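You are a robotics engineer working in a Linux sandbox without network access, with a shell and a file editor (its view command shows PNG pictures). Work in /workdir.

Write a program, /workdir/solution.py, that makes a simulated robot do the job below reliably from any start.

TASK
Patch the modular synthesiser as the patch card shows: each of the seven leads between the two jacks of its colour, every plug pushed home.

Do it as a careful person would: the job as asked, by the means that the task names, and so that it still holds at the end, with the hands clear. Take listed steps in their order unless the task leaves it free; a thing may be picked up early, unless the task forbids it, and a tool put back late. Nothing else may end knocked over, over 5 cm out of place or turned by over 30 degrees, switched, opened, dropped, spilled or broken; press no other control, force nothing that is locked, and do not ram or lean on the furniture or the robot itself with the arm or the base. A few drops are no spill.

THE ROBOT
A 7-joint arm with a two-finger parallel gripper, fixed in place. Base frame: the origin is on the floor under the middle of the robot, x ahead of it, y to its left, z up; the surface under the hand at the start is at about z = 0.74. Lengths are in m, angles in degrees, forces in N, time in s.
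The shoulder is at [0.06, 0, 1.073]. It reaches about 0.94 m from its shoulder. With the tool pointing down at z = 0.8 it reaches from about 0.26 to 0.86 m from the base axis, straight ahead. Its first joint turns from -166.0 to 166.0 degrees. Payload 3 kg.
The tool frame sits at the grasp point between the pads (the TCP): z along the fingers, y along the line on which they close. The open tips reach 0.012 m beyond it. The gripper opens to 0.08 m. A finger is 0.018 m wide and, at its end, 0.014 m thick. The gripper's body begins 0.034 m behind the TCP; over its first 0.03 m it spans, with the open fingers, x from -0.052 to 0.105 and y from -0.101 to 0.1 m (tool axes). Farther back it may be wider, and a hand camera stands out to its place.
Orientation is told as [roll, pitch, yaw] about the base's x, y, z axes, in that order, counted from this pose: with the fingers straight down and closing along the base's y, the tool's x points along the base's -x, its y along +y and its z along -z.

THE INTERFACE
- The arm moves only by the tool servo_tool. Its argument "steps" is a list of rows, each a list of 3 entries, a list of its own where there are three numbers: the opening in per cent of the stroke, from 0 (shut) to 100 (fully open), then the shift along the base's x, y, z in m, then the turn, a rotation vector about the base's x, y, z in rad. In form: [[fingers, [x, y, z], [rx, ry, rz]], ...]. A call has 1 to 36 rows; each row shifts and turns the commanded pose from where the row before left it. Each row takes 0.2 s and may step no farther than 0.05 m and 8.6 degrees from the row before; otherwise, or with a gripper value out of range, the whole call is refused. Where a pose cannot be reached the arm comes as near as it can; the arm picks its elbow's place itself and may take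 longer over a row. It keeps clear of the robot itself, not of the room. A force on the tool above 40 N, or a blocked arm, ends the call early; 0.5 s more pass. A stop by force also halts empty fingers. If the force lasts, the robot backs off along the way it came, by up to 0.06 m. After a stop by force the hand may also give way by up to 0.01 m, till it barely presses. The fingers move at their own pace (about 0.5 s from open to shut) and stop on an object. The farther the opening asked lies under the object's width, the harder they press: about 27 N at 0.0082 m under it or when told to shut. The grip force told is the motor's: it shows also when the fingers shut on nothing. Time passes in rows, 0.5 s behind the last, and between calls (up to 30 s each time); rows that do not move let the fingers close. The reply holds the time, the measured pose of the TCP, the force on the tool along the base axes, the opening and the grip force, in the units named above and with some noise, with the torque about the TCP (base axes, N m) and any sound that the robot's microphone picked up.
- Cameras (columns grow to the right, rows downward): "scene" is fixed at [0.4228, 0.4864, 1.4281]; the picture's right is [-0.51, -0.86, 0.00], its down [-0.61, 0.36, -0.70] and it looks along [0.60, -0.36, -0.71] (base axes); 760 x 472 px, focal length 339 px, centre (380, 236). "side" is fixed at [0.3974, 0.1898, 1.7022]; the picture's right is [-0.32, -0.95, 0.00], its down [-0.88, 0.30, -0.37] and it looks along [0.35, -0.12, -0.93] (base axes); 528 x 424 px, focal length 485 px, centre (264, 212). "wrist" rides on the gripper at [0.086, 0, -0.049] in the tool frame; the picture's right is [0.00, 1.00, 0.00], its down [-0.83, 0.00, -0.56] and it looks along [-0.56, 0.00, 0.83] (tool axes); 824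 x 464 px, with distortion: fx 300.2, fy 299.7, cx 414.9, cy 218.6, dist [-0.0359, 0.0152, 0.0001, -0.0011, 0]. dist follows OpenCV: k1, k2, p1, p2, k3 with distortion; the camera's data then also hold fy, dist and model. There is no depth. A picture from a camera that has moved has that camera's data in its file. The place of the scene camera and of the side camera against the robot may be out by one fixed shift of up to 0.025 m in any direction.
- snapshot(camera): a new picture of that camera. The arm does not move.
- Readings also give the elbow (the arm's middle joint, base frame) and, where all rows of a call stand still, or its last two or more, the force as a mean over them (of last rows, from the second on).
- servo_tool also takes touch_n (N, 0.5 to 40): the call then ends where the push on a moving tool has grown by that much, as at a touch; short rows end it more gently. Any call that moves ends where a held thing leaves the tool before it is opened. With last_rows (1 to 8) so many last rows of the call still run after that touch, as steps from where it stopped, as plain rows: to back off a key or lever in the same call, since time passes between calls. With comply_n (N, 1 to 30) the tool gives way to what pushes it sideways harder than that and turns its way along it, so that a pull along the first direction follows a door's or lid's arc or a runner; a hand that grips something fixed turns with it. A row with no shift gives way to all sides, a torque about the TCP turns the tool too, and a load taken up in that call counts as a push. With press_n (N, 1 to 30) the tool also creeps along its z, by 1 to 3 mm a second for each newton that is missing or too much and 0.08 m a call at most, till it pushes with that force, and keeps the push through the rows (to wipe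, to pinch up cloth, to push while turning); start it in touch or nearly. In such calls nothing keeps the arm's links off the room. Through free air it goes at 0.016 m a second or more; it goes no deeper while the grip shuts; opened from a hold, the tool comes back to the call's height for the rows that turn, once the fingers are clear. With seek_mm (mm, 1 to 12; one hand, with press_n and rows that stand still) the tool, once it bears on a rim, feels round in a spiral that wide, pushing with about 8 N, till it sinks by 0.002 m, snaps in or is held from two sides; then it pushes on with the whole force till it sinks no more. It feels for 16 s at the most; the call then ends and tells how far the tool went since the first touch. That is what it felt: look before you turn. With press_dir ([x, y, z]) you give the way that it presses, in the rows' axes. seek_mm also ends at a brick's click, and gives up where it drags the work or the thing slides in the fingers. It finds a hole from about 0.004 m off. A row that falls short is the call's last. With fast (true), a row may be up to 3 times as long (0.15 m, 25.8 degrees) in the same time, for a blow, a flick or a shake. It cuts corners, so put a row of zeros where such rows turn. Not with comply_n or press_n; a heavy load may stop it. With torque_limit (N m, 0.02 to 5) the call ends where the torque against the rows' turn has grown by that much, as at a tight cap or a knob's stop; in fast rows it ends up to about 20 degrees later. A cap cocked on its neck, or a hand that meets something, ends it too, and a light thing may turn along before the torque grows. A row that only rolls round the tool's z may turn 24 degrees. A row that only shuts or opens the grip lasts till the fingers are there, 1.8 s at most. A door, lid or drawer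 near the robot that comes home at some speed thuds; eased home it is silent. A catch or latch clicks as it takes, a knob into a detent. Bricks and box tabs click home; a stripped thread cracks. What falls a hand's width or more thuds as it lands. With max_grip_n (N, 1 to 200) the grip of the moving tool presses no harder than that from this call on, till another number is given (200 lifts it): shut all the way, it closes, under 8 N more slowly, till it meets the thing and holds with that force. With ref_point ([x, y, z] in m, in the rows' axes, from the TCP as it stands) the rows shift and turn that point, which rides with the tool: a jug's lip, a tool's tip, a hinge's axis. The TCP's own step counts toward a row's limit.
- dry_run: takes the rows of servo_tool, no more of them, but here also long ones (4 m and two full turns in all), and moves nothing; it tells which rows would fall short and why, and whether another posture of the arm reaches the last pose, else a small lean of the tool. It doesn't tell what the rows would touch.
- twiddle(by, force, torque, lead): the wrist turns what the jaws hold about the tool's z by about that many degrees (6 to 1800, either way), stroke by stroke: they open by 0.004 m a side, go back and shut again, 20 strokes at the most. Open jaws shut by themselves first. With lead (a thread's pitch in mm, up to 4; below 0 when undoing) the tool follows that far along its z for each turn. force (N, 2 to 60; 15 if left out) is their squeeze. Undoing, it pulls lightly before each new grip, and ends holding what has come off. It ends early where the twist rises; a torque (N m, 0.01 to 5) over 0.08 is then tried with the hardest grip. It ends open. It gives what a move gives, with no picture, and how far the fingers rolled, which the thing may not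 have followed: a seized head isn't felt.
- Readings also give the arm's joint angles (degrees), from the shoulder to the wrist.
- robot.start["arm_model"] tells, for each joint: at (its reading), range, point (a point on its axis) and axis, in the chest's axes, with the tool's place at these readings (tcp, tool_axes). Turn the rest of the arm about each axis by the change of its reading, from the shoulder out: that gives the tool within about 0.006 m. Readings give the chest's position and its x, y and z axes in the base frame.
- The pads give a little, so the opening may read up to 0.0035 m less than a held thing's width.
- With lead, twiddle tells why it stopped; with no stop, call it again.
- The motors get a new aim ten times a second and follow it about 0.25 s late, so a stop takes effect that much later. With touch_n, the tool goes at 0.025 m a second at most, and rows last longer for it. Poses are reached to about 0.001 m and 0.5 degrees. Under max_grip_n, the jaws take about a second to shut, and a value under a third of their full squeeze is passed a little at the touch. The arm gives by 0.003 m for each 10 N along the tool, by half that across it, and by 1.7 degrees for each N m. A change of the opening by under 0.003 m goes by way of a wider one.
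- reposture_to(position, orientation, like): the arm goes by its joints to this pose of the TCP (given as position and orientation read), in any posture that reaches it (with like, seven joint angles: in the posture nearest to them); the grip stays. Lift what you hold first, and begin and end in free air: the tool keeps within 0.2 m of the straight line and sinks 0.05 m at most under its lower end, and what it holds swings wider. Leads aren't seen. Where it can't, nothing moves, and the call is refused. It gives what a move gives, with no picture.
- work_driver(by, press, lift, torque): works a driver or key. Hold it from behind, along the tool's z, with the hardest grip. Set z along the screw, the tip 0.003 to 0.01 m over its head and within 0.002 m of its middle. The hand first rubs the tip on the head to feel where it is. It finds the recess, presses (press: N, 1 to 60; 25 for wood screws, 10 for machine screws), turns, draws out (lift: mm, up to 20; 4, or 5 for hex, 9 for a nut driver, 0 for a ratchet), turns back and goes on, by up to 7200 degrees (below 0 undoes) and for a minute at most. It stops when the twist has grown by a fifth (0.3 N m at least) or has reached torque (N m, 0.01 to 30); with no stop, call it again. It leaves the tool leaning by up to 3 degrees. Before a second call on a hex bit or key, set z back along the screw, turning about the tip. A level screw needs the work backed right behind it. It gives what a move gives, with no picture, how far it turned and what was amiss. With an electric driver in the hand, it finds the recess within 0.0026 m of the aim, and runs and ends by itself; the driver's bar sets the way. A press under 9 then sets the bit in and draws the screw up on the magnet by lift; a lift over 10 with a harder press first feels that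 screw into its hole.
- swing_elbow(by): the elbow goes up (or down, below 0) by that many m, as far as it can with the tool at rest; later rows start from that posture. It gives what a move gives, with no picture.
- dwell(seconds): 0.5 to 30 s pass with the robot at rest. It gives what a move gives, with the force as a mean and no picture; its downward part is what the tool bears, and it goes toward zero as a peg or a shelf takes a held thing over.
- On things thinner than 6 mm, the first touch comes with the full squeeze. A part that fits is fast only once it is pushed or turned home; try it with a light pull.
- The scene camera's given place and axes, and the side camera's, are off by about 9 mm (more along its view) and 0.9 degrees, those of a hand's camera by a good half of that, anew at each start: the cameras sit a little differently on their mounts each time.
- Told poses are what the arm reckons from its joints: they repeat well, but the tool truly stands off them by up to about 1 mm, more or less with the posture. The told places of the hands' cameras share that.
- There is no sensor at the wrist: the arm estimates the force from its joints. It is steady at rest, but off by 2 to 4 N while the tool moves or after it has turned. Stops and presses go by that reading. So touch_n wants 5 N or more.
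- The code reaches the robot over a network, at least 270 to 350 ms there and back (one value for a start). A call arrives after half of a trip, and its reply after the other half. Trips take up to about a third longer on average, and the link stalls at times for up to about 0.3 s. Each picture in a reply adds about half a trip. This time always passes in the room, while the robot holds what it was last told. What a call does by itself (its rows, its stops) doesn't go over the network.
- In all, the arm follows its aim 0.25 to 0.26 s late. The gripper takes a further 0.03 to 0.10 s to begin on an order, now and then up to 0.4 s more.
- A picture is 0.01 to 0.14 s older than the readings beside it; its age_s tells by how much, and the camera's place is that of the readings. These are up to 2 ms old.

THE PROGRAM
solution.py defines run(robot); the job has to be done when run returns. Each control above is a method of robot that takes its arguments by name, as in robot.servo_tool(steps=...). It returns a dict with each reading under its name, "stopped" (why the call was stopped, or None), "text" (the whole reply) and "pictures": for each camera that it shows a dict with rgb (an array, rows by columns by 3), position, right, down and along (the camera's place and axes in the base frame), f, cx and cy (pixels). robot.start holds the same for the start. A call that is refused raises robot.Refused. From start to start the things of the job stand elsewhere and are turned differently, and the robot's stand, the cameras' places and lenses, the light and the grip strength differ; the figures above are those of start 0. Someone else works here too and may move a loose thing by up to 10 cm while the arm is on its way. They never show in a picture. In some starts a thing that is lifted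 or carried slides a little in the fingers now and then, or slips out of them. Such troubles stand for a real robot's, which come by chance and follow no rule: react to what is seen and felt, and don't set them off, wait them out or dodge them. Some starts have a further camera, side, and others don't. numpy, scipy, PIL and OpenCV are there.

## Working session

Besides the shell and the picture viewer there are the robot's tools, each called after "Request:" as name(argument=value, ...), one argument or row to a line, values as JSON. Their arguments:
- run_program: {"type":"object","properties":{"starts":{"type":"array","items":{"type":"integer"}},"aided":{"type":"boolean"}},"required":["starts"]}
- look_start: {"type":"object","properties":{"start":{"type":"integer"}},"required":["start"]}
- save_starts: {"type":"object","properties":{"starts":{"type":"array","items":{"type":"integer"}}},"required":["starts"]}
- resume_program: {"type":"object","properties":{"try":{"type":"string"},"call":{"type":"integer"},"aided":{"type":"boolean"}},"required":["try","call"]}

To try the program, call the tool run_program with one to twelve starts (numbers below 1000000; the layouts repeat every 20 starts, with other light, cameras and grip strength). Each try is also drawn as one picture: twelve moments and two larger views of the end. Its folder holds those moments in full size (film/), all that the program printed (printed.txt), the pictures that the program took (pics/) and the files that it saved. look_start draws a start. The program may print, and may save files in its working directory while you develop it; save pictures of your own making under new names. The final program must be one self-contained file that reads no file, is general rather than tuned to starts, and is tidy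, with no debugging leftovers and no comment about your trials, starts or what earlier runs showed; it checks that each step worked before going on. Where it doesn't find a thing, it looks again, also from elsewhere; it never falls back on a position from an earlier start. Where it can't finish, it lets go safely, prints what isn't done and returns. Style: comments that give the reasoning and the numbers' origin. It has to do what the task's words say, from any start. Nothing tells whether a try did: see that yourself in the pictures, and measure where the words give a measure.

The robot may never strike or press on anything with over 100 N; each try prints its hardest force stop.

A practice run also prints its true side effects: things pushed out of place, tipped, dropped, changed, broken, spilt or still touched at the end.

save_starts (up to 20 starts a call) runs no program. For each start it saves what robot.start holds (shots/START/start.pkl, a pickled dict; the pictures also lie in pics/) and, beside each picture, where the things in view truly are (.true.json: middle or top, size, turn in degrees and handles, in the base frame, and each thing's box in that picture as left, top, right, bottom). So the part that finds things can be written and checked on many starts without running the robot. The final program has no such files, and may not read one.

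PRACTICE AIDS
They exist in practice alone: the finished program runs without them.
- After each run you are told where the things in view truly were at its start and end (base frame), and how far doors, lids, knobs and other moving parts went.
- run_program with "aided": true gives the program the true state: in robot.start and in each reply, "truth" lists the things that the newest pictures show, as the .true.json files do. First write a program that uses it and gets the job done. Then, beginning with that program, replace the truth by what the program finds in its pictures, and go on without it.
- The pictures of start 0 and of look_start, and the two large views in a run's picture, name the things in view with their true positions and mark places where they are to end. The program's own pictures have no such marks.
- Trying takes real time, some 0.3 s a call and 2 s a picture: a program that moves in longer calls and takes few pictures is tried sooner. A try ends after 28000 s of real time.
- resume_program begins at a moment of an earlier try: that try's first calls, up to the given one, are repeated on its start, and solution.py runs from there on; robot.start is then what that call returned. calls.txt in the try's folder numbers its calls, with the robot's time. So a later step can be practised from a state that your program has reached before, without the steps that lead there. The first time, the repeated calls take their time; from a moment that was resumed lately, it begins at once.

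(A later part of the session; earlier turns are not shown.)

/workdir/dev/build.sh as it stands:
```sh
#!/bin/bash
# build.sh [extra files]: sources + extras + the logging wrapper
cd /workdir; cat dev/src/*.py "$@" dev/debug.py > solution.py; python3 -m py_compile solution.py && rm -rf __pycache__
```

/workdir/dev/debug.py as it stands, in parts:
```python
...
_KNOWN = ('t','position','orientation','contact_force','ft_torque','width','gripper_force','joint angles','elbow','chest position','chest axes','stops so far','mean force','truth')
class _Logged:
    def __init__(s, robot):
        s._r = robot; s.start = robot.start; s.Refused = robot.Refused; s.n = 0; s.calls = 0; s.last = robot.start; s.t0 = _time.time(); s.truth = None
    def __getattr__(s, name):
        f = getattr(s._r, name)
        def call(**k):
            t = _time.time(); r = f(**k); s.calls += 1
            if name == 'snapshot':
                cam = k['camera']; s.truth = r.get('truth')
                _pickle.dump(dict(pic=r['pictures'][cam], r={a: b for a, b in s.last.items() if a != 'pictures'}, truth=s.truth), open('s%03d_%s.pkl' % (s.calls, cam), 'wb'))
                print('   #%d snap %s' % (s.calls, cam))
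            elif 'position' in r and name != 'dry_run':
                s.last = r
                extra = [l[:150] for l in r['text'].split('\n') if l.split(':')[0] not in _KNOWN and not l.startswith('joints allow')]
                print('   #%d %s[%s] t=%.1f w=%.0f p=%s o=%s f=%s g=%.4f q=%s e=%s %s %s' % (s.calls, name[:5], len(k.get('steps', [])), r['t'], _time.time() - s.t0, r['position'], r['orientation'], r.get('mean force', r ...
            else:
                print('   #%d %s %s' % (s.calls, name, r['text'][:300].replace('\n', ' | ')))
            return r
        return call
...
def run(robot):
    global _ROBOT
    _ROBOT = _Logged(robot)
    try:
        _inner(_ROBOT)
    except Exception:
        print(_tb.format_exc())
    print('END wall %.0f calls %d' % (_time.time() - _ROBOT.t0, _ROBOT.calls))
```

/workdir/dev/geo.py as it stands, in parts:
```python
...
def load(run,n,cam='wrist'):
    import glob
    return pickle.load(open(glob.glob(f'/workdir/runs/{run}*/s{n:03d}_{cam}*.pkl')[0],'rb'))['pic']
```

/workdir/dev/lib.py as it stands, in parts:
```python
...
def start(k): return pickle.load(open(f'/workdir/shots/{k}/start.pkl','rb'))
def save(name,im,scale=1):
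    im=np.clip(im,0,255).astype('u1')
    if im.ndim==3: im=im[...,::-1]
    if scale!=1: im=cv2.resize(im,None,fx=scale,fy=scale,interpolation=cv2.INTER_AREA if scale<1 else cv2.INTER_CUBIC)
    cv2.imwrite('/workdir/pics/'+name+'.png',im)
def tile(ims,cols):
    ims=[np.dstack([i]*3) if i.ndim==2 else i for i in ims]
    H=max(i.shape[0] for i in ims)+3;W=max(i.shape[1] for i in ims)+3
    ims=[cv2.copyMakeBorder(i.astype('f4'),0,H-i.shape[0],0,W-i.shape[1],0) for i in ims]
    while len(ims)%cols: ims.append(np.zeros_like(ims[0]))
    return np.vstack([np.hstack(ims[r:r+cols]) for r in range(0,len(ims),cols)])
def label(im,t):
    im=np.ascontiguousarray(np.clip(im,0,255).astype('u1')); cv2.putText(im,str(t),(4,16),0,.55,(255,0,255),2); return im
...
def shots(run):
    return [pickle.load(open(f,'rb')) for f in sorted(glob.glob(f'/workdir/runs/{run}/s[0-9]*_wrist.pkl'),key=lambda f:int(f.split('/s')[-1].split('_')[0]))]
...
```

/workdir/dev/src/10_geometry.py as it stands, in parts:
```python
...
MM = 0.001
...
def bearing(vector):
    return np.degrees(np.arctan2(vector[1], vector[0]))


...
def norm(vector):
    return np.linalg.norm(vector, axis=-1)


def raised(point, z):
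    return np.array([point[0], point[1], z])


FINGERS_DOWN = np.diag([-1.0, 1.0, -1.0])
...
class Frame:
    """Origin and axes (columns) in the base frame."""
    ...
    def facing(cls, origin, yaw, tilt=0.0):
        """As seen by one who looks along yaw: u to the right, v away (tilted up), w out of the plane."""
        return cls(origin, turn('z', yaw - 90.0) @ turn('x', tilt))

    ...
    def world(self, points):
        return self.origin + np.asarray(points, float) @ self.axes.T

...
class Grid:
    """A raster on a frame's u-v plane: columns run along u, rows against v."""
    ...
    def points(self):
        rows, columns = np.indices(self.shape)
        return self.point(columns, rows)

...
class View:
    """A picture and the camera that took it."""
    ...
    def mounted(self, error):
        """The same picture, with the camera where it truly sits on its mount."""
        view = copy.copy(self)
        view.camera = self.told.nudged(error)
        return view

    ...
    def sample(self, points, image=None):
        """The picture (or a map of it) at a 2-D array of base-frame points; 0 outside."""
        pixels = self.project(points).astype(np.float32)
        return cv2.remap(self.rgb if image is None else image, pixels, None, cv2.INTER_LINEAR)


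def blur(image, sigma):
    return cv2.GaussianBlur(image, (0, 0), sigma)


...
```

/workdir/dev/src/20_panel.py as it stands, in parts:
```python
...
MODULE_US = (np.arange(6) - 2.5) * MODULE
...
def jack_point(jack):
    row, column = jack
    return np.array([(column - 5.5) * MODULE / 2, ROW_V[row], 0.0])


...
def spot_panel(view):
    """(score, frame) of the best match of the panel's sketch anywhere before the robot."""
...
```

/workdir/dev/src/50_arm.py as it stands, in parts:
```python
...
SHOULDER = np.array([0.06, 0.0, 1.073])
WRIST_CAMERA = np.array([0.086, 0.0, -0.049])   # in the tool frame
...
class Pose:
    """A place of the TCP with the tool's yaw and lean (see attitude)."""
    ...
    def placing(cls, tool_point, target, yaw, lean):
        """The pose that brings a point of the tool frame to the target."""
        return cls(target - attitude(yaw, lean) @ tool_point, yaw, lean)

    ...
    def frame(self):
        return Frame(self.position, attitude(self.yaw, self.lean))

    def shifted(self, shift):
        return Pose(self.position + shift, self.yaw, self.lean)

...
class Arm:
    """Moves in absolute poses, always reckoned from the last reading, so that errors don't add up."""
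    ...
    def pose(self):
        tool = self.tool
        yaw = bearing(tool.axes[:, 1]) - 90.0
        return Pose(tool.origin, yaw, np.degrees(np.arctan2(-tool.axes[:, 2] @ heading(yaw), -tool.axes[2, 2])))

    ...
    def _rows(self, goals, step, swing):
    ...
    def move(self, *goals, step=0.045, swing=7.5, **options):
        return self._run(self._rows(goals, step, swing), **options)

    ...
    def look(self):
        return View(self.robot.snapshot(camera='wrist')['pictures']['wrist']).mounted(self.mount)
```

View /workdir/pics/a.png

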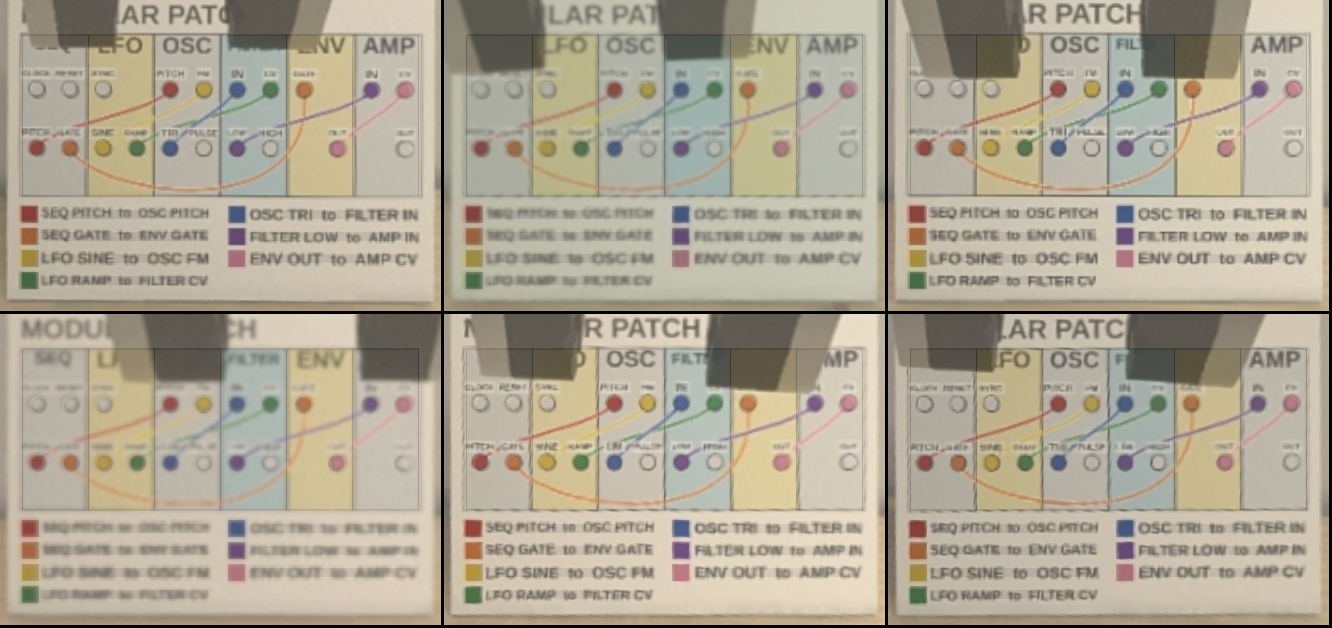

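```bash
cd /workdir; cat > dev/t7.py <<'E'
exec(open('/workdir/dev/lib.py').read())
ims=[]
for f in sorted(glob.glob('/workdir/runs/00[56]_start0/s*_wrist*.pkl')):
    d=pickle.load(open(f,'rb'))
    if d['r']['width']<0.012:
        print(f,d['r']['position'],d['r']['orientation'])
        ims.append(label(cv2.resize(d['pic']['rgb'][230:440,350:465],None,fx=3,fy=3,interpolation=cv2.INTER_CUBIC),f[-25:-10]))
save('a',tile(ims[:10],5))
E
python3 dev/t7.py
```

```text
/workdir/runs/005_start0/s001_wrist.pkl [0.4911, 0.1383, 0.7587] [-2.8, 43.4, 67.5]
/workdir/runs/005_start0/s002_wrist.pkl [0.4901, 0.1367, 0.8154] [3.1, 46.3, 72.5]
/workdir/runs/005_start0/s004_wrist.pkl [0.4915, 0.1383, 0.8998] [-0.2, 0.2, 40.1]
/workdir/runs/005_start0/s006_wrist.pkl [0.6231, 0.0971, 0.8607] [-0.1, -45.2, 13.2]
/workdir/runs/005_start0/s008_wrist.pkl [0.6232, 0.0963, 0.8303] [-0.2, -45.1, 13.3]
/workdir/runs/005_start0/s010_wrist.pkl [0.6238, 0.0961, 0.8243] [0.4, -44.9, 12.2]
/workdir/runs/005_start0/s011_wrist.pkl [0.6269, 0.0994, 0.8182] [0.5, -45.1, 11.9]
/workdir/runs/006_start0/s000_wrist.pkl [0.4501, 0.1507, 0.7557] [0.1, 45.2, 70.0]
/workdir/runs/006_start0/s001_wrist.pkl [0.4495, 0.1501, 0.8165] [0.2, 45.1, 70.1]
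/workdir/runs/006_start0/s002_wrist.pkl [0.6272, 0.098, 0.8633] [-0.3, -45.1, 13.3]
/workdir/runs/006_start0/s003_wrist.pkl [0.6338, 0.0999, 0.8216] [-0.3, -45.2, 13.3]
/workdir/runs/006_start0/s004_wrist.pkl [0.6266, 0.0985, 0.8214] [-0.2, -45.2, 13.2]
/workdir/runs/006_start0/s005_wrist.pkl [0.6275, 0.0981, 0.8211] [-0.3, -45.2, 13.3]
/workdir/runs/006_start0/s006_wrist.pkl [0.628, 0.0988, 0.8214] [-0.3, -45.2, 13.3]
/workdir/runs/006_start0/s007_wrist.pkl [0.6292, 0.0988, 0.8214] [-0.3, -45.2, 13.3]
/workdir/runs/006_start0/s008_wrist.pkl [0.6257, 0.0978, 0.8209] [-0.4, -45.3, 13.4]
/workdir/runs/006_start0/s009_wrist.pkl [0.6246, 0.0978, 0.8214] [-0.3, -45.1, 13.3]
/workdir/runs/006_start0/s010_wrist.pkl [0.6235, 0.0978, 0.8213] [-0.3, -45.1, 13.3]
/workdir/runs/006_start0/s011_wrist.pkl [0.6267, 0.0972, 0.8206] [-0.3, -45.1, 13.3]
/workdir/runs/006_start0/s012_wrist.pkl [0.6268, 0.0961, 0.8204] [-0.3, -45.0, 13.3]
/workdir/runs/006_start0/s013_wrist.pkl [0.626, 0.0992, 0.8214] [-0.3, -45.1, 13.3]
/workdir/runs/006_start0/s014_wrist.pkl [0.6258, 0.1007, 0.8217] [-0.3, -45.1, 13.3]
```

View /workdir/pics/a.png

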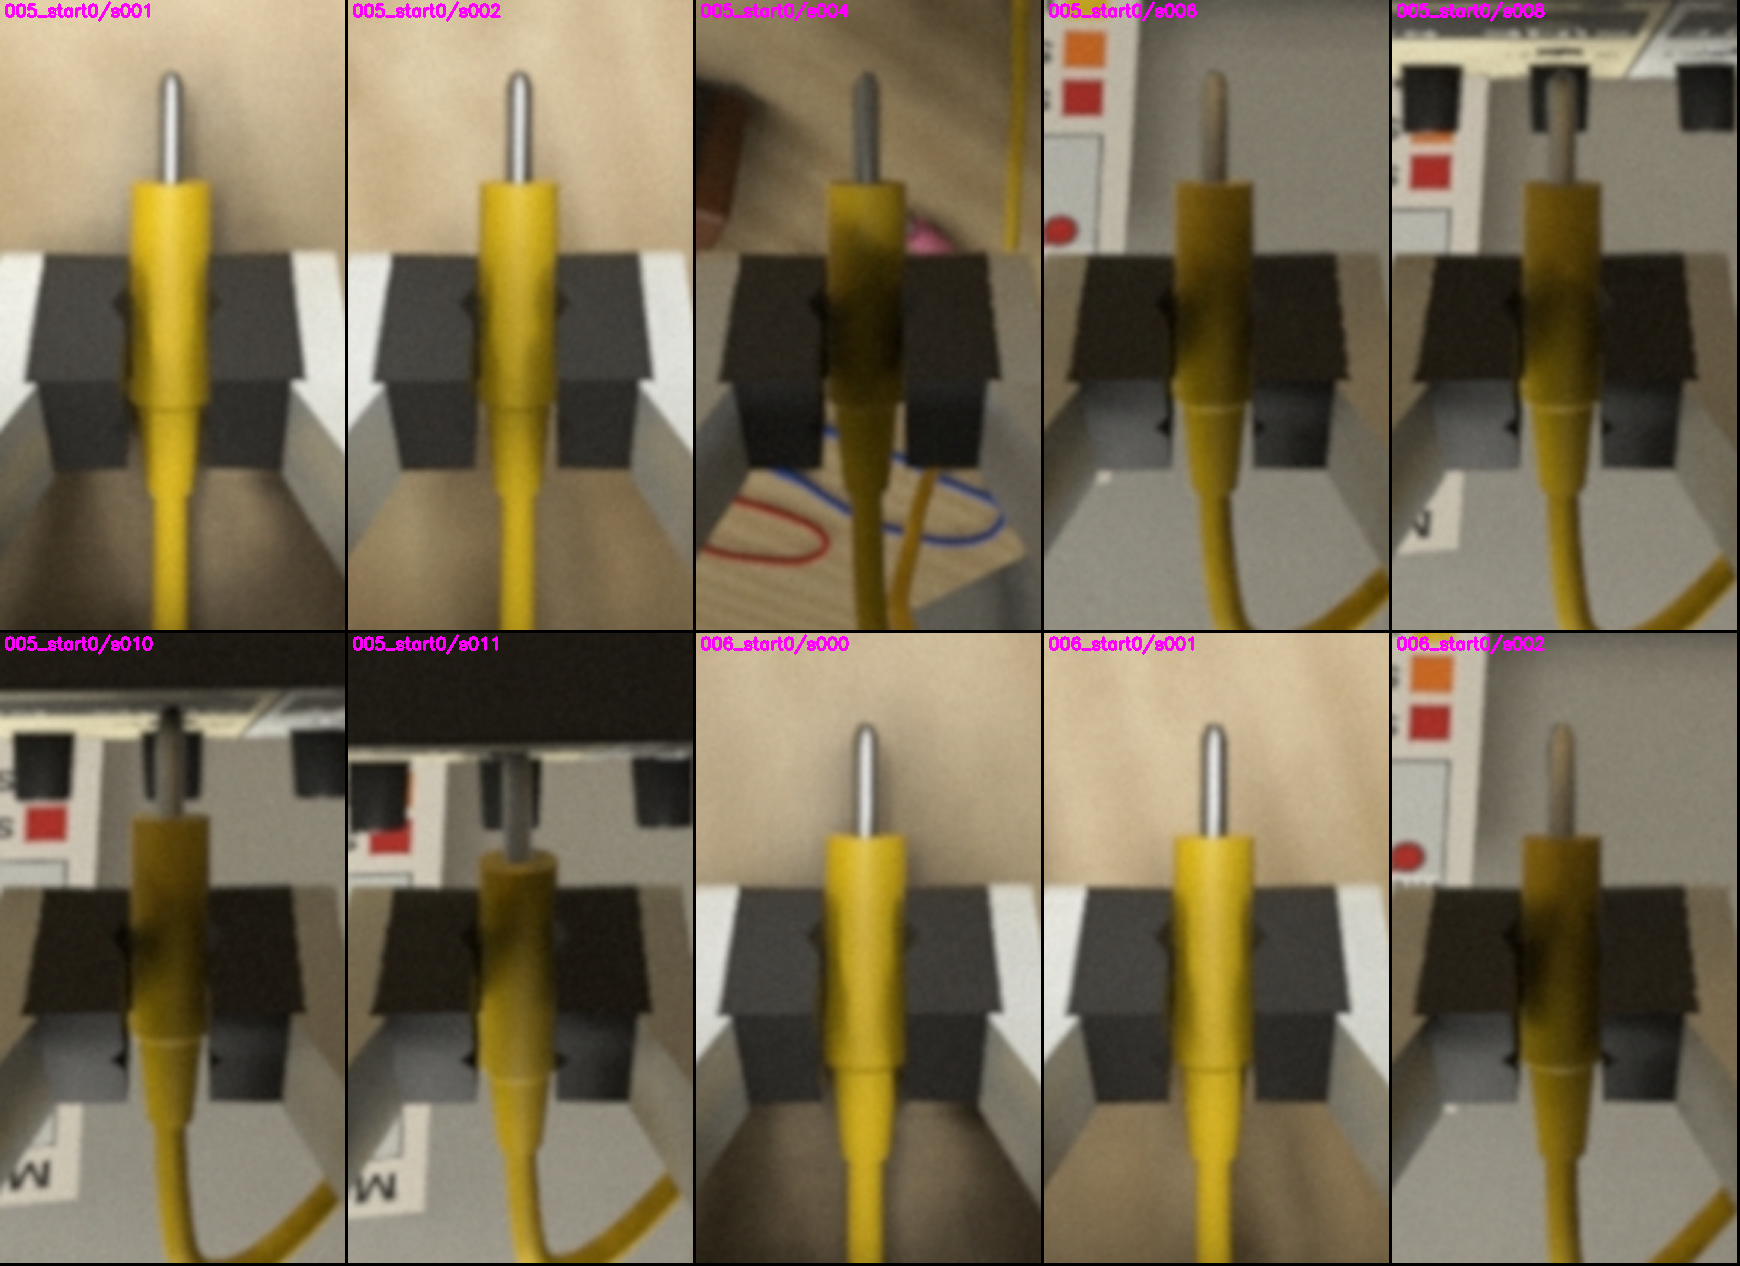

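```bash
cd /workdir; cat > dev/kin.py <<'E'
exec(open('/workdir/dev/lib.py').read())
M=start(0)['arm_model']; CH=np.array([0,0,1.073])
def fk(q,links=False):
    R=np.eye(3);t=np.zeros(3);L=[]
    for a,p,d in zip(np.array(M['axis']),np.array(M['point']),np.radians(np.array(q)-M['at'])):
        L.append(R@p+t+CH); r=Rotation.from_rotvec(a/norm(a)*d).as_matrix(); t=R@(p-r@p)+t; R=R@r
    f=Frame(R@np.array(M['tcp'])+t+CH,R@np.array(M['tool_axes']).T)
    return (f,L) if links else f
RG=np.array(M['range'])
def ik(pose,like):
    F=pose.frame; like=np.clip(like,RG[:,0]+1,RG[:,1]-1)
    def r(q): f=fk(q); return np.r_[(f.origin-F.origin)*1000,np.degrees(Rotation.from_matrix(f.axes@F.axes.T).as_rotvec())*3,(q-like)*.02]
    s=least_squares(r,like,bounds=RG.T); return s.x,norm(s.fun[:6])
if __name__=='__main__':
  for x in (.6,.73):
    for u in (-.15,.15):
      for yaw in (0,20):
        a=Pose((x-.15,-u,.93),yaw,-20); b=Pose((x-.12,-u,.93),yaw,-45); az=bearing(a.position-SHOULDER)
        qa,ea=ik(a,[az,0,0,150,0,10,az-yaw]); qb,eb=ik(b,[az,5,15,145,130,15,-135+az-yaw])
        qc,ec=ik(Pose((x-.054,-u,.81),yaw,-45),qb)
        path=np.array([fk(qa+s*(qb-qa)).origin for s in np.linspace(0,1,11)]); dev=path-np.linspace(path[0],path[-1],11)
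        print(x,u,yaw,qa.round(),qb.round(),qc.round(),np.round([ea,eb,ec],1),dev[norm(dev).argmax()].round(2),fk(qc,1)[1][3].round(2))
E
python3 dev/kin.py
```

```text
0.6 -0.15 0 [  6. -12.  14. 163. -22.  11.  41.] [ -60.  -33.   96.  145.  153.    4. -105.] [-87. -54. 121. 133. 159.  18. -99.] [0. 0. 0.] [ 0.05 -0.01  0.1 ] [0.12 0.28 1.22]
0.6 -0.15 20 [ 20. -12.   1. 165.  -1.   7.   2.] [ -40.   -8.   65.  147.  164.    9. -156.] [  52.   25.  -31.  136.  164.   24. -154.] [0.  0.1 0.2] [ 0.02 -0.05  0.02] [0.22 0.13 1.33]
0.6 0.15 0 [ -6. -12. -14. 163.  22.  11. -41.] [ -25.   -6.    9.  151.  128.   16. -140.] [ -18.   21.    0.  136.  149.   24. -163.] [0. 0. 0.] [-0.01 -0.02  0.  ] [ 0.24 -0.06  1.34]
0.6 0.15 20 [ -8. -12. -13. 160.  33.  19. -71.] [ -29.   -7.    6.  154.   97.   29. -131.] [ -24.   21.    4.  137.  117.   30. -153.] [0. 0. 0.] [-0.01 -0.   -0.  ] [ 0.24 -0.07  1.34]
0.73 -0.15 0 [ 21.   6.  -6. 141. -19.  14.  33.] [  75.   28.  -53.  121.  156.   -2. -123.] [  59.   50.  -41.  106.  157.    6. -116.] [0. 0. 0.] [ 0.04 -0.04 -0.  ] [0.25 0.21 1.23]
0.73 -0.15 20 [ 15.   6.   2. 142.   5.  12.  -8.] [  24.   14.   -5.  124.  152.    3. -151.] [  24.   36.   -8.  109.  154.   12. -153.] [0. 0. 0.] [ 0.03 -0.03  0.02] [0.3  0.09 1.28]
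0.73 0.15 0 [-21.   6.   6. 141.  19.  14. -33.] [ -22.   13.   12.  128.  127.    7. -137.] [ -12.   36.    0.  110.  142.   13. -151.] [0. 0. 0.] [ 0.01 -0.02  0.01] [ 0.31 -0.05  1.28]
0.73 0.15 20 [-23.   7.   7. 138.  31.  22. -63.] [ -23.   11.    7.  133.   94.   23. -123.] [ -20.   35.    6.  114.  108.   22. -137.] [0. 0. 0.] [-0. -0. -0.] [ 0.3  -0.08  1.29]
```

```bash
cd /workdir; cat > dev/src/25_colour.py <<'E'


# ---------------------------------------------------------------- colours
# A hue is (log red/green, log blue/green), less that of the panel's grey modules.  This takes
# out the light and the camera's cast; what is left was measured on the card and the leads.

HUES = {'red': (1.0, -0.07), 'orange': (0.57, -0.72), 'yellow': (0.15, -1.12), 'green': (-0.66, -0.57),
        'blue': (-0.44, 0.62), 'purple': (0.44, 0.8), 'pink': (0.5, 0.24)}
COLOURS = list(HUES)
WOOD = np.array([0.12, -0.22], np.float32)


def hue(rgb):
    logs = np.log(rgb + 6.0)                    # the offset keeps the grain of dark pixels down
    return logs[..., ::2] - logs[..., 1:2]


def measure_grey(views, panel):
    """The hue of the bare strip between the jack rows of the three grey modules."""
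    strip = [[(u + step * MM, -19 * MM, 0.0) for step in range(-20, 21, 4)] for u in MODULE_US[[0, 2, 5]]]
    samples = np.concatenate([view.sample(panel.world(strip)).reshape(-1, 3) for view in views])
    return np.median(hue(samples[samples.min(1) > 20]), axis=0)


def classify(hues, background=WOOD):
    """For each hue, the lead whose colour lies in its direction from the background, and
    how far along: 0 for the background itself, 1 for the pure colour."""
    ways = (np.array(list(HUES.values())) - background).astype(np.float32)
    along = (hues - background) @ (ways / norm(ways)[:, None]).T
    number = along.argmax(-1)
    return number, along.max(-1) / norm(ways)[number]


def coverage(hues, colour, background=WOOD):
    """How much of each pixel of a map of hues is of this lead: 0 to 1."""
    number, _ = classify(blur(hues, 1.0), background)
    way = np.array(HUES[colour] - background, np.float32)
    strength = (hues - background) @ way / (way @ way)
    return np.clip((strength - 0.2) / 0.55, 0, 1) * (number == COLOURS.index(colour))
E
cat > dev/t8.py <<'E'
exec(open('/workdir/dev/lib.py').read())
cal=pickle.load(open('/workdir/dev/cal8.pkl','rb'))
ims=[]
for k in (1,2,10):
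    S=shots(f'008_start{k}'); P=Frame(*cal[k][:2]); V=[View(s['pic']).mounted(cal[k][2]) for s in S]
    grey=measure_grey(V[3:6],P); print(grey)
    T=Frame.facing(raised(P.origin,0.744),P.yaw)
    G=Grid((-.55,0),(-.35,.25),1*MM); v=V[1]
    im=v.sample(T.world(G.points())); h=hue(im)-grey
    out=np.zeros_like(im)
    for c,rgb in zip(COLOURS,[(255,0,0),(255,128,0),(255,255,0),(0,255,0),(0,80,255),(160,0,255),(255,150,200)]):
        out+=coverage(h,c)[...,None]*np.array(rgb,'f4')
    ims+=[im,out,norm(h-WOOD)*1000]
save('a',tile(ims,3))
E
python3 dev/t8.py
```

```text
[ 0.0432 -0.109 ]
[-0.0217 -0.1099]
[ 0.0546 -0.1099]
```

View /workdir/pics/a.png

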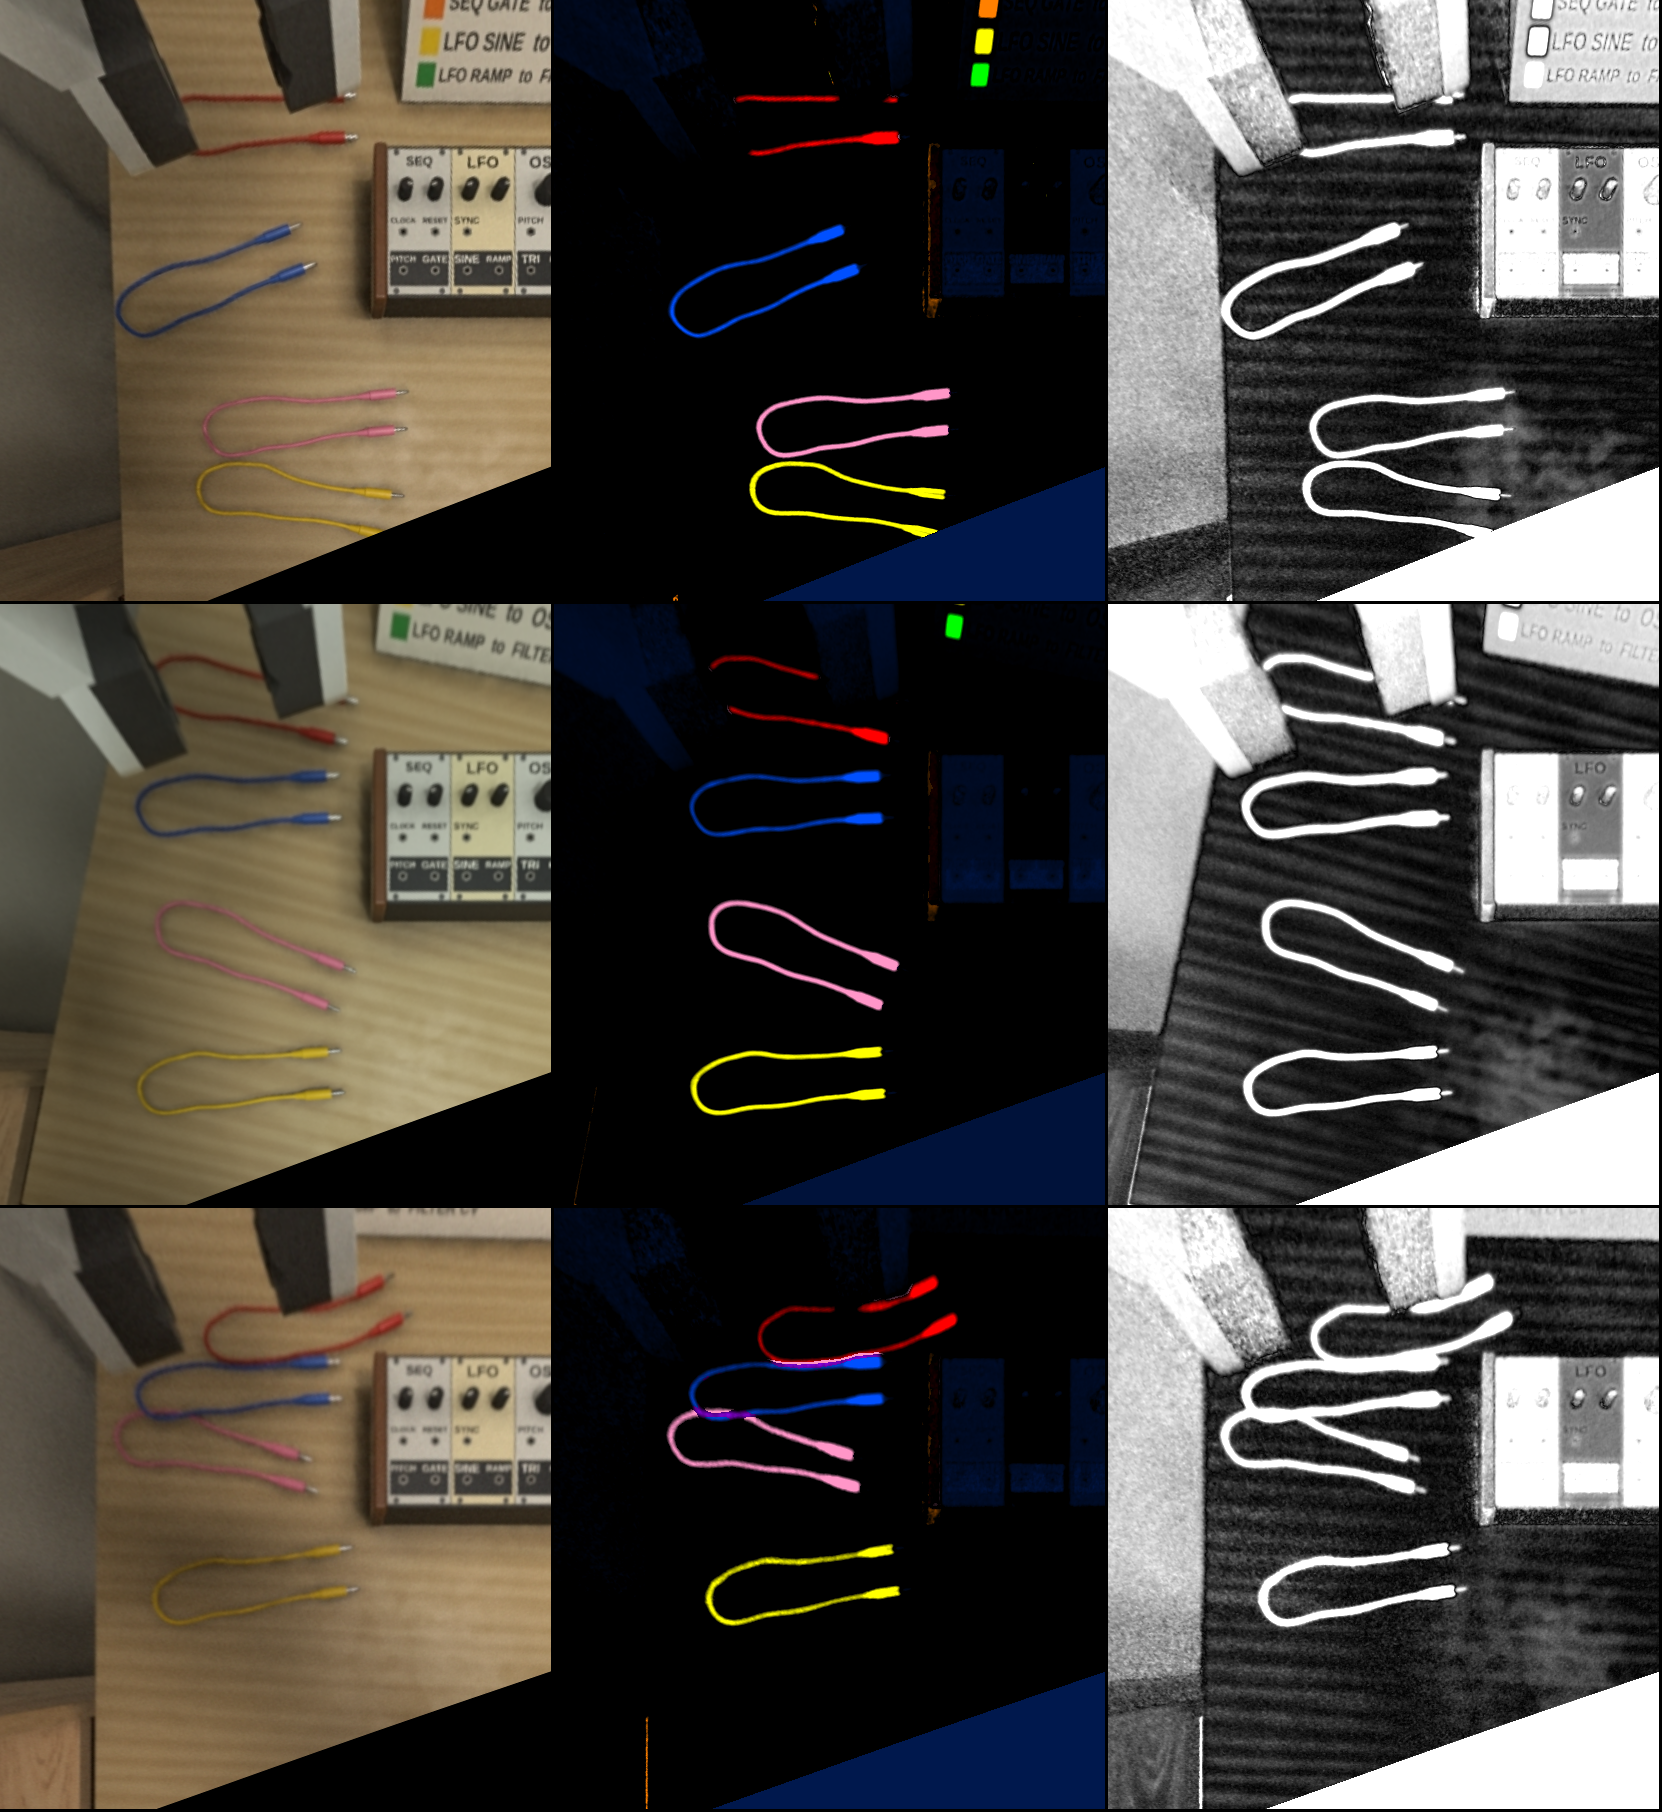

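```bash
cd /workdir; python3 - <<'E'
s=open('dev/debug.py').read()
s=s.replace("class _Logged:","""_log = open('log.txt', 'w', buffering=1)
_print = print
def print(*a, **k):
    _print(*a, file=_log, **k)
class _Logged:""")
s=s.replace("print(_tb.format_exc())","print(_tb.format_exc()); _print(_tb.format_exc()[-600:])")
s=s.replace("    print('END wall","    _print('END wall")
open('dev/debug.py','w').write(s)
E
cat > dev/e7.py <<'E'
def run(robot):
    arm=Arm(robot)
    sc,P=max((spot_panel(View(p)) for c,p in robot.start['pictures'].items() if c!='side'),key=lambda x:x[0])
    arm.opening=0.02
    def rep(pose,like):
        o=Rotation.from_matrix(pose.frame.axes@FINGERS_DOWN).as_euler('xyz',degrees=True)
        try: arm.reading=robot.reposture_to(position=pose.position.tolist(),orientation=o.tolist(),like=like)
        except robot.Refused as e: print('REFUSED',e)
    arm.move(Pose.placing(WRIST_CAMERA,P.world([0,-.3,.33]),P.yaw,-22)); sc,P=spot_panel(arm.look())
    for jack,yaw in [(('back',4),20),(('front',0),25),(('back',7),20),(('front',3),12),(('front',1),12),(('back',11),15),(('front',9),0)]:
        J=jack_point(jack); print('JACK',jack)
        home=Pose(P.world([0,-.2,.22]),P.yaw,20); az=bearing(home.position-SHOULDER)
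        rep(home,[az,-10,0,135,0,70,az-P.yaw])
        if jack[0]=='back':
            a=Pose(P.world([J[0]+.03,-.26,.30]),P.yaw+55,-45)
            arm.move(Pose(P.world([J[0],-.2,.36]),P.yaw+55,0),a)
            arm.move(Pose(P.world([J[0],-.08,.06]),P.yaw+yaw,-45))
        else:
            arm.move(Pose(P.world([0,-.22,0.0]),P.yaw,45))
            arm.move(Pose(P.world([0,-.17,.12]),P.yaw+50,0),Pose(P.world([J[0]*.5,-.1,.2]),P.yaw+50,-45))
            arm.move(Pose(P.world([J[0],.03,.2]),P.yaw+yaw,-45),Pose(P.world([J[0],.03,.12]),P.yaw+yaw,-45),Pose(P.world(J+[0,-.01,.08]),P.yaw+yaw,-45))
        g=Pose(P.world(J+[0,-.011,.02]),P.yaw+yaw,-45)
        r=robot.dry_run(steps=arm._rows([g],.045,7.5))
        arm.move(g)
        arm.move(g.shifted(-.07*g.frame.axes[:,2]),Pose(P.world([J[0]*.5,-.12,.2]),P.yaw+yaw,-35))
    print({k:v for k,v in r.items()})
    r=robot.dry_run(steps=arm._rows([Pose(P.world([0.3,.4,.1]),P.yaw,0)],.045,7.5))
    print({k:v for k,v in r.items()})
E
dev/build.sh dev/e7.py
```

```text
(no output)
```

Request:
run_program(
  starts=[17,9,19],
  aided=true,
)

```text
start 17: the program ran to its end; ended at 111 s after 49 calls; force stops 0; side effects: none; picture: runs/009_start17/film.png
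truly, at the start (base frame, m): red modular lead middle [0.824, 0.301, 0.743]; red patch plug middle [0.836, 0.193, 0.745], turned 174.0 degrees; red patch plug middle [0.876, 0.206, 0.745], turned 179.0 degrees; blue modular lead middle [0.741, 0.354, 0.743]; blue patch plug middle [0.714, 0.249, 0.745], turned 6.0 degrees; blue patch plug middle [0.755, 0.246, 0.745], turned 159.0 degrees; pink modular lead middle [0.596, 0.274, 0.743]; pink patch plug middle [0.562, 0.169, 0.745], turned 9.0 degrees; pink patch plug middle [0.603, 0.171, 0.745], turned 173.0 degrees; yellow modular lead middle [0.555, 0.345, 0.743]; yellow patch plug middle [0.515, 0.244, 0.745], turned 1.0 degrees; yellow patch plug middle [0.557, 0.237, 0.745], turned 57.0 degrees; green modular lead middle [0.79, -0.392, 0.743]; green patch plug middle [0.762, -0.287, 0.745], turned 171.0 degrees; green patch plug middle [0.803, -0.284, 0.745], turned 29.0 degrees; orange modular lead middle [0.642, -0.369, 0.743]
truly, at the end (base frame, m): red modular lead middle [0.824, 0.301, 0.743]; red patch plug middle [0.836, 0.193, 0.745], turned 174.0 degrees; red patch plug middle [0.876, 0.206, 0.745], turned 179.0 degrees; blue modular lead middle [0.741, 0.354, 0.743]; blue patch plug middle [0.714, 0.249, 0.745], turned 6.0 degrees; blue patch plug middle [0.755, 0.246, 0.745], turned 159.0 degrees; pink modular lead middle [0.596, 0.274, 0.743]; pink patch plug middle [0.562, 0.169, 0.745], turned 9.0 degrees; pink patch plug middle [0.603, 0.171, 0.745], turned 173.0 degrees; yellow modular lead middle [0.555, 0.345, 0.743]; yellow patch plug middle [0.515, 0.244, 0.745], turned 1.0 degrees; yellow patch plug middle [0.557, 0.237, 0.745], turned 57.0 degrees; green modular lead middle [0.79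, -0.392, 0.743]; green patch plug middle [0.762, -0.287, 0.745], turned 171.0 degrees; green patch plug middle [0.803, -0.284, 0.745], turned 29.0 degrees; orange modular lead middle [0.642, -0.369, 0.743]
END wall 43 calls 49

start 9: the program ran to its end; ended at 120 s after 49 calls; force stops 0; side effects: none; picture: runs/009_start9/film.png
truly, at the start (base frame, m): red modular lead middle [0.802, 0.306, 0.743]; red patch plug middle [0.79, 0.199, 0.745], turned 84.0 degrees; red patch plug middle [0.832, 0.2, 0.745], turned 172.0 degrees; blue modular lead middle [0.755, 0.399, 0.743]; blue patch plug middle [0.713, 0.296, 0.745], turned 7.0 degrees; blue patch plug middle [0.745, 0.297, 0.745], turned 71.0 degrees; pink modular lead middle [0.664, 0.358, 0.743]; pink patch plug middle [0.624, 0.257, 0.745], turned 0.0 degrees; pink patch plug middle [0.666, 0.249, 0.745], turned 149.0 degrees; yellow modular lead middle [0.487, 0.312, 0.743]; yellow patch plug middle [0.441, 0.214, 0.745], turned -3.0 degrees; yellow patch plug middle [0.482, 0.204, 0.745], turned 51.0 degrees; green modular lead middle [0.769, -0.353, 0.743]; green patch plug middle [0.746, -0.247, 0.745], turned 168.0 degrees; green patch plug middle [0.788, -0.246, 0.745], turned 25.0 degrees; orange modular lead middle [0.835, -0.251, 0.743]
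truly, at the end (base frame, m): red modular lead middle [0.802, 0.306, 0.743]; red patch plug middle [0.79, 0.199, 0.745], turned 84.0 degrees; red patch plug middle [0.832, 0.2, 0.745], turned 172.0 degrees; blue modular lead middle [0.755, 0.399, 0.743]; blue patch plug middle [0.713, 0.296, 0.745], turned 7.0 degrees; blue patch plug middle [0.745, 0.297, 0.745], turned 71.0 degrees; pink modular lead middle [0.664, 0.358, 0.743]; pink patch plug middle [0.624, 0.257, 0.745], turned 0.0 degrees; pink patch plug middle [0.666, 0.249, 0.745], turned 149.0 degrees; yellow modular lead middle [0.487, 0.312, 0.743]; yellow patch plug middle [0.441, 0.214, 0.745], turned -3.0 degrees; yellow patch plug middle [0.482, 0.204, 0.745], turned 51.0 degrees; green modular lead middle [0.769, -0.353, 0.743]; green patch plug middle [0.746, -0.247, 0.745], turned 168.0 degrees; green patch plug middle [0.788, -0.246, 0.745], turned 25.0 degrees; orange modular lead middle [0.835, -0.251, 0.743]
END wall 45 calls 49

start 19: the program ran to its end; ended at 116 s after 49 calls; force stops 0; side effects: none; picture: runs/009_start19/film.png
truly, at the start (base frame, m): red modular lead middle [0.77, 0.269, 0.743]; red patch plug middle [0.742, 0.164, 0.745], turned 153.0 degrees; red patch plug middle [0.783, 0.161, 0.745], turned 157.0 degrees; blue modular lead middle [0.66, 0.258, 0.743]; blue patch plug middle [0.649, 0.15, 0.745], turned 15.0 degrees; blue patch plug middle [0.691, 0.154, 0.745], turned 165.0 degrees; pink modular lead middle [0.586, 0.262, 0.743]; pink patch plug middle [0.555, 0.159, 0.745], turned 4.0 degrees; pink patch plug middle [0.596, 0.154, 0.745], turned 154.0 degrees; yellow modular lead middle [0.464, 0.281, 0.743]; yellow patch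 plug middle [0.47, 0.173, 0.745], turned 24.0 degrees; yellow patch plug middle [0.51, 0.183, 0.745], turned 79.0 degrees; green modular lead middle [0.717, -0.446, 0.743]; green patch plug middle [0.697, -0.34, 0.745], turned 167.0 degrees; green patch plug middle [0.739, -0.34, 0.745], turned 24.0 degrees; orange modular lead middle [0.65, -0.471, 0.743]
truly, at the end (base frame, m): red modular lead middle [0.77, 0.269, 0.743]; red patch plug middle [0.742, 0.164, 0.745], turned 153.0 degrees; red patch plug middle [0.783, 0.161, 0.745], turned 157.0 degrees; blue modular lead middle [0.66, 0.258, 0.743]; blue patch plug middle [0.649, 0.15, 0.745], turned 15.0 degrees; blue patch plug middle [0.691, 0.154, 0.745], turned 165.0 degrees; pink modular lead middle [0.586, 0.262, 0.743]; pink patch plug middle [0.555, 0.159, 0.745], turned 4.0 degrees; pink patch plug middle [0.596, 0.154, 0.745], turned 154.0 degrees; yellow modular lead middle [0.464, 0.281, 0.743]; yellow patch plug middle [0.47, 0.173, 0.745], turned 24.0 degrees; yellow patch plug middle [0.51, 0.183, 0.745], turned 79.0 degrees; green modular lead middle [0.717, -0.446, 0.743]; green patch plug middle [0.697, -0.34, 0.745], turned 167.0 degrees; green patch plug middle [0.739, -0.34, 0.745], turned 24.0 degrees; orange modular lead middle [0.65, -0.471, 0.743]
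END wall 43 calls 49
```

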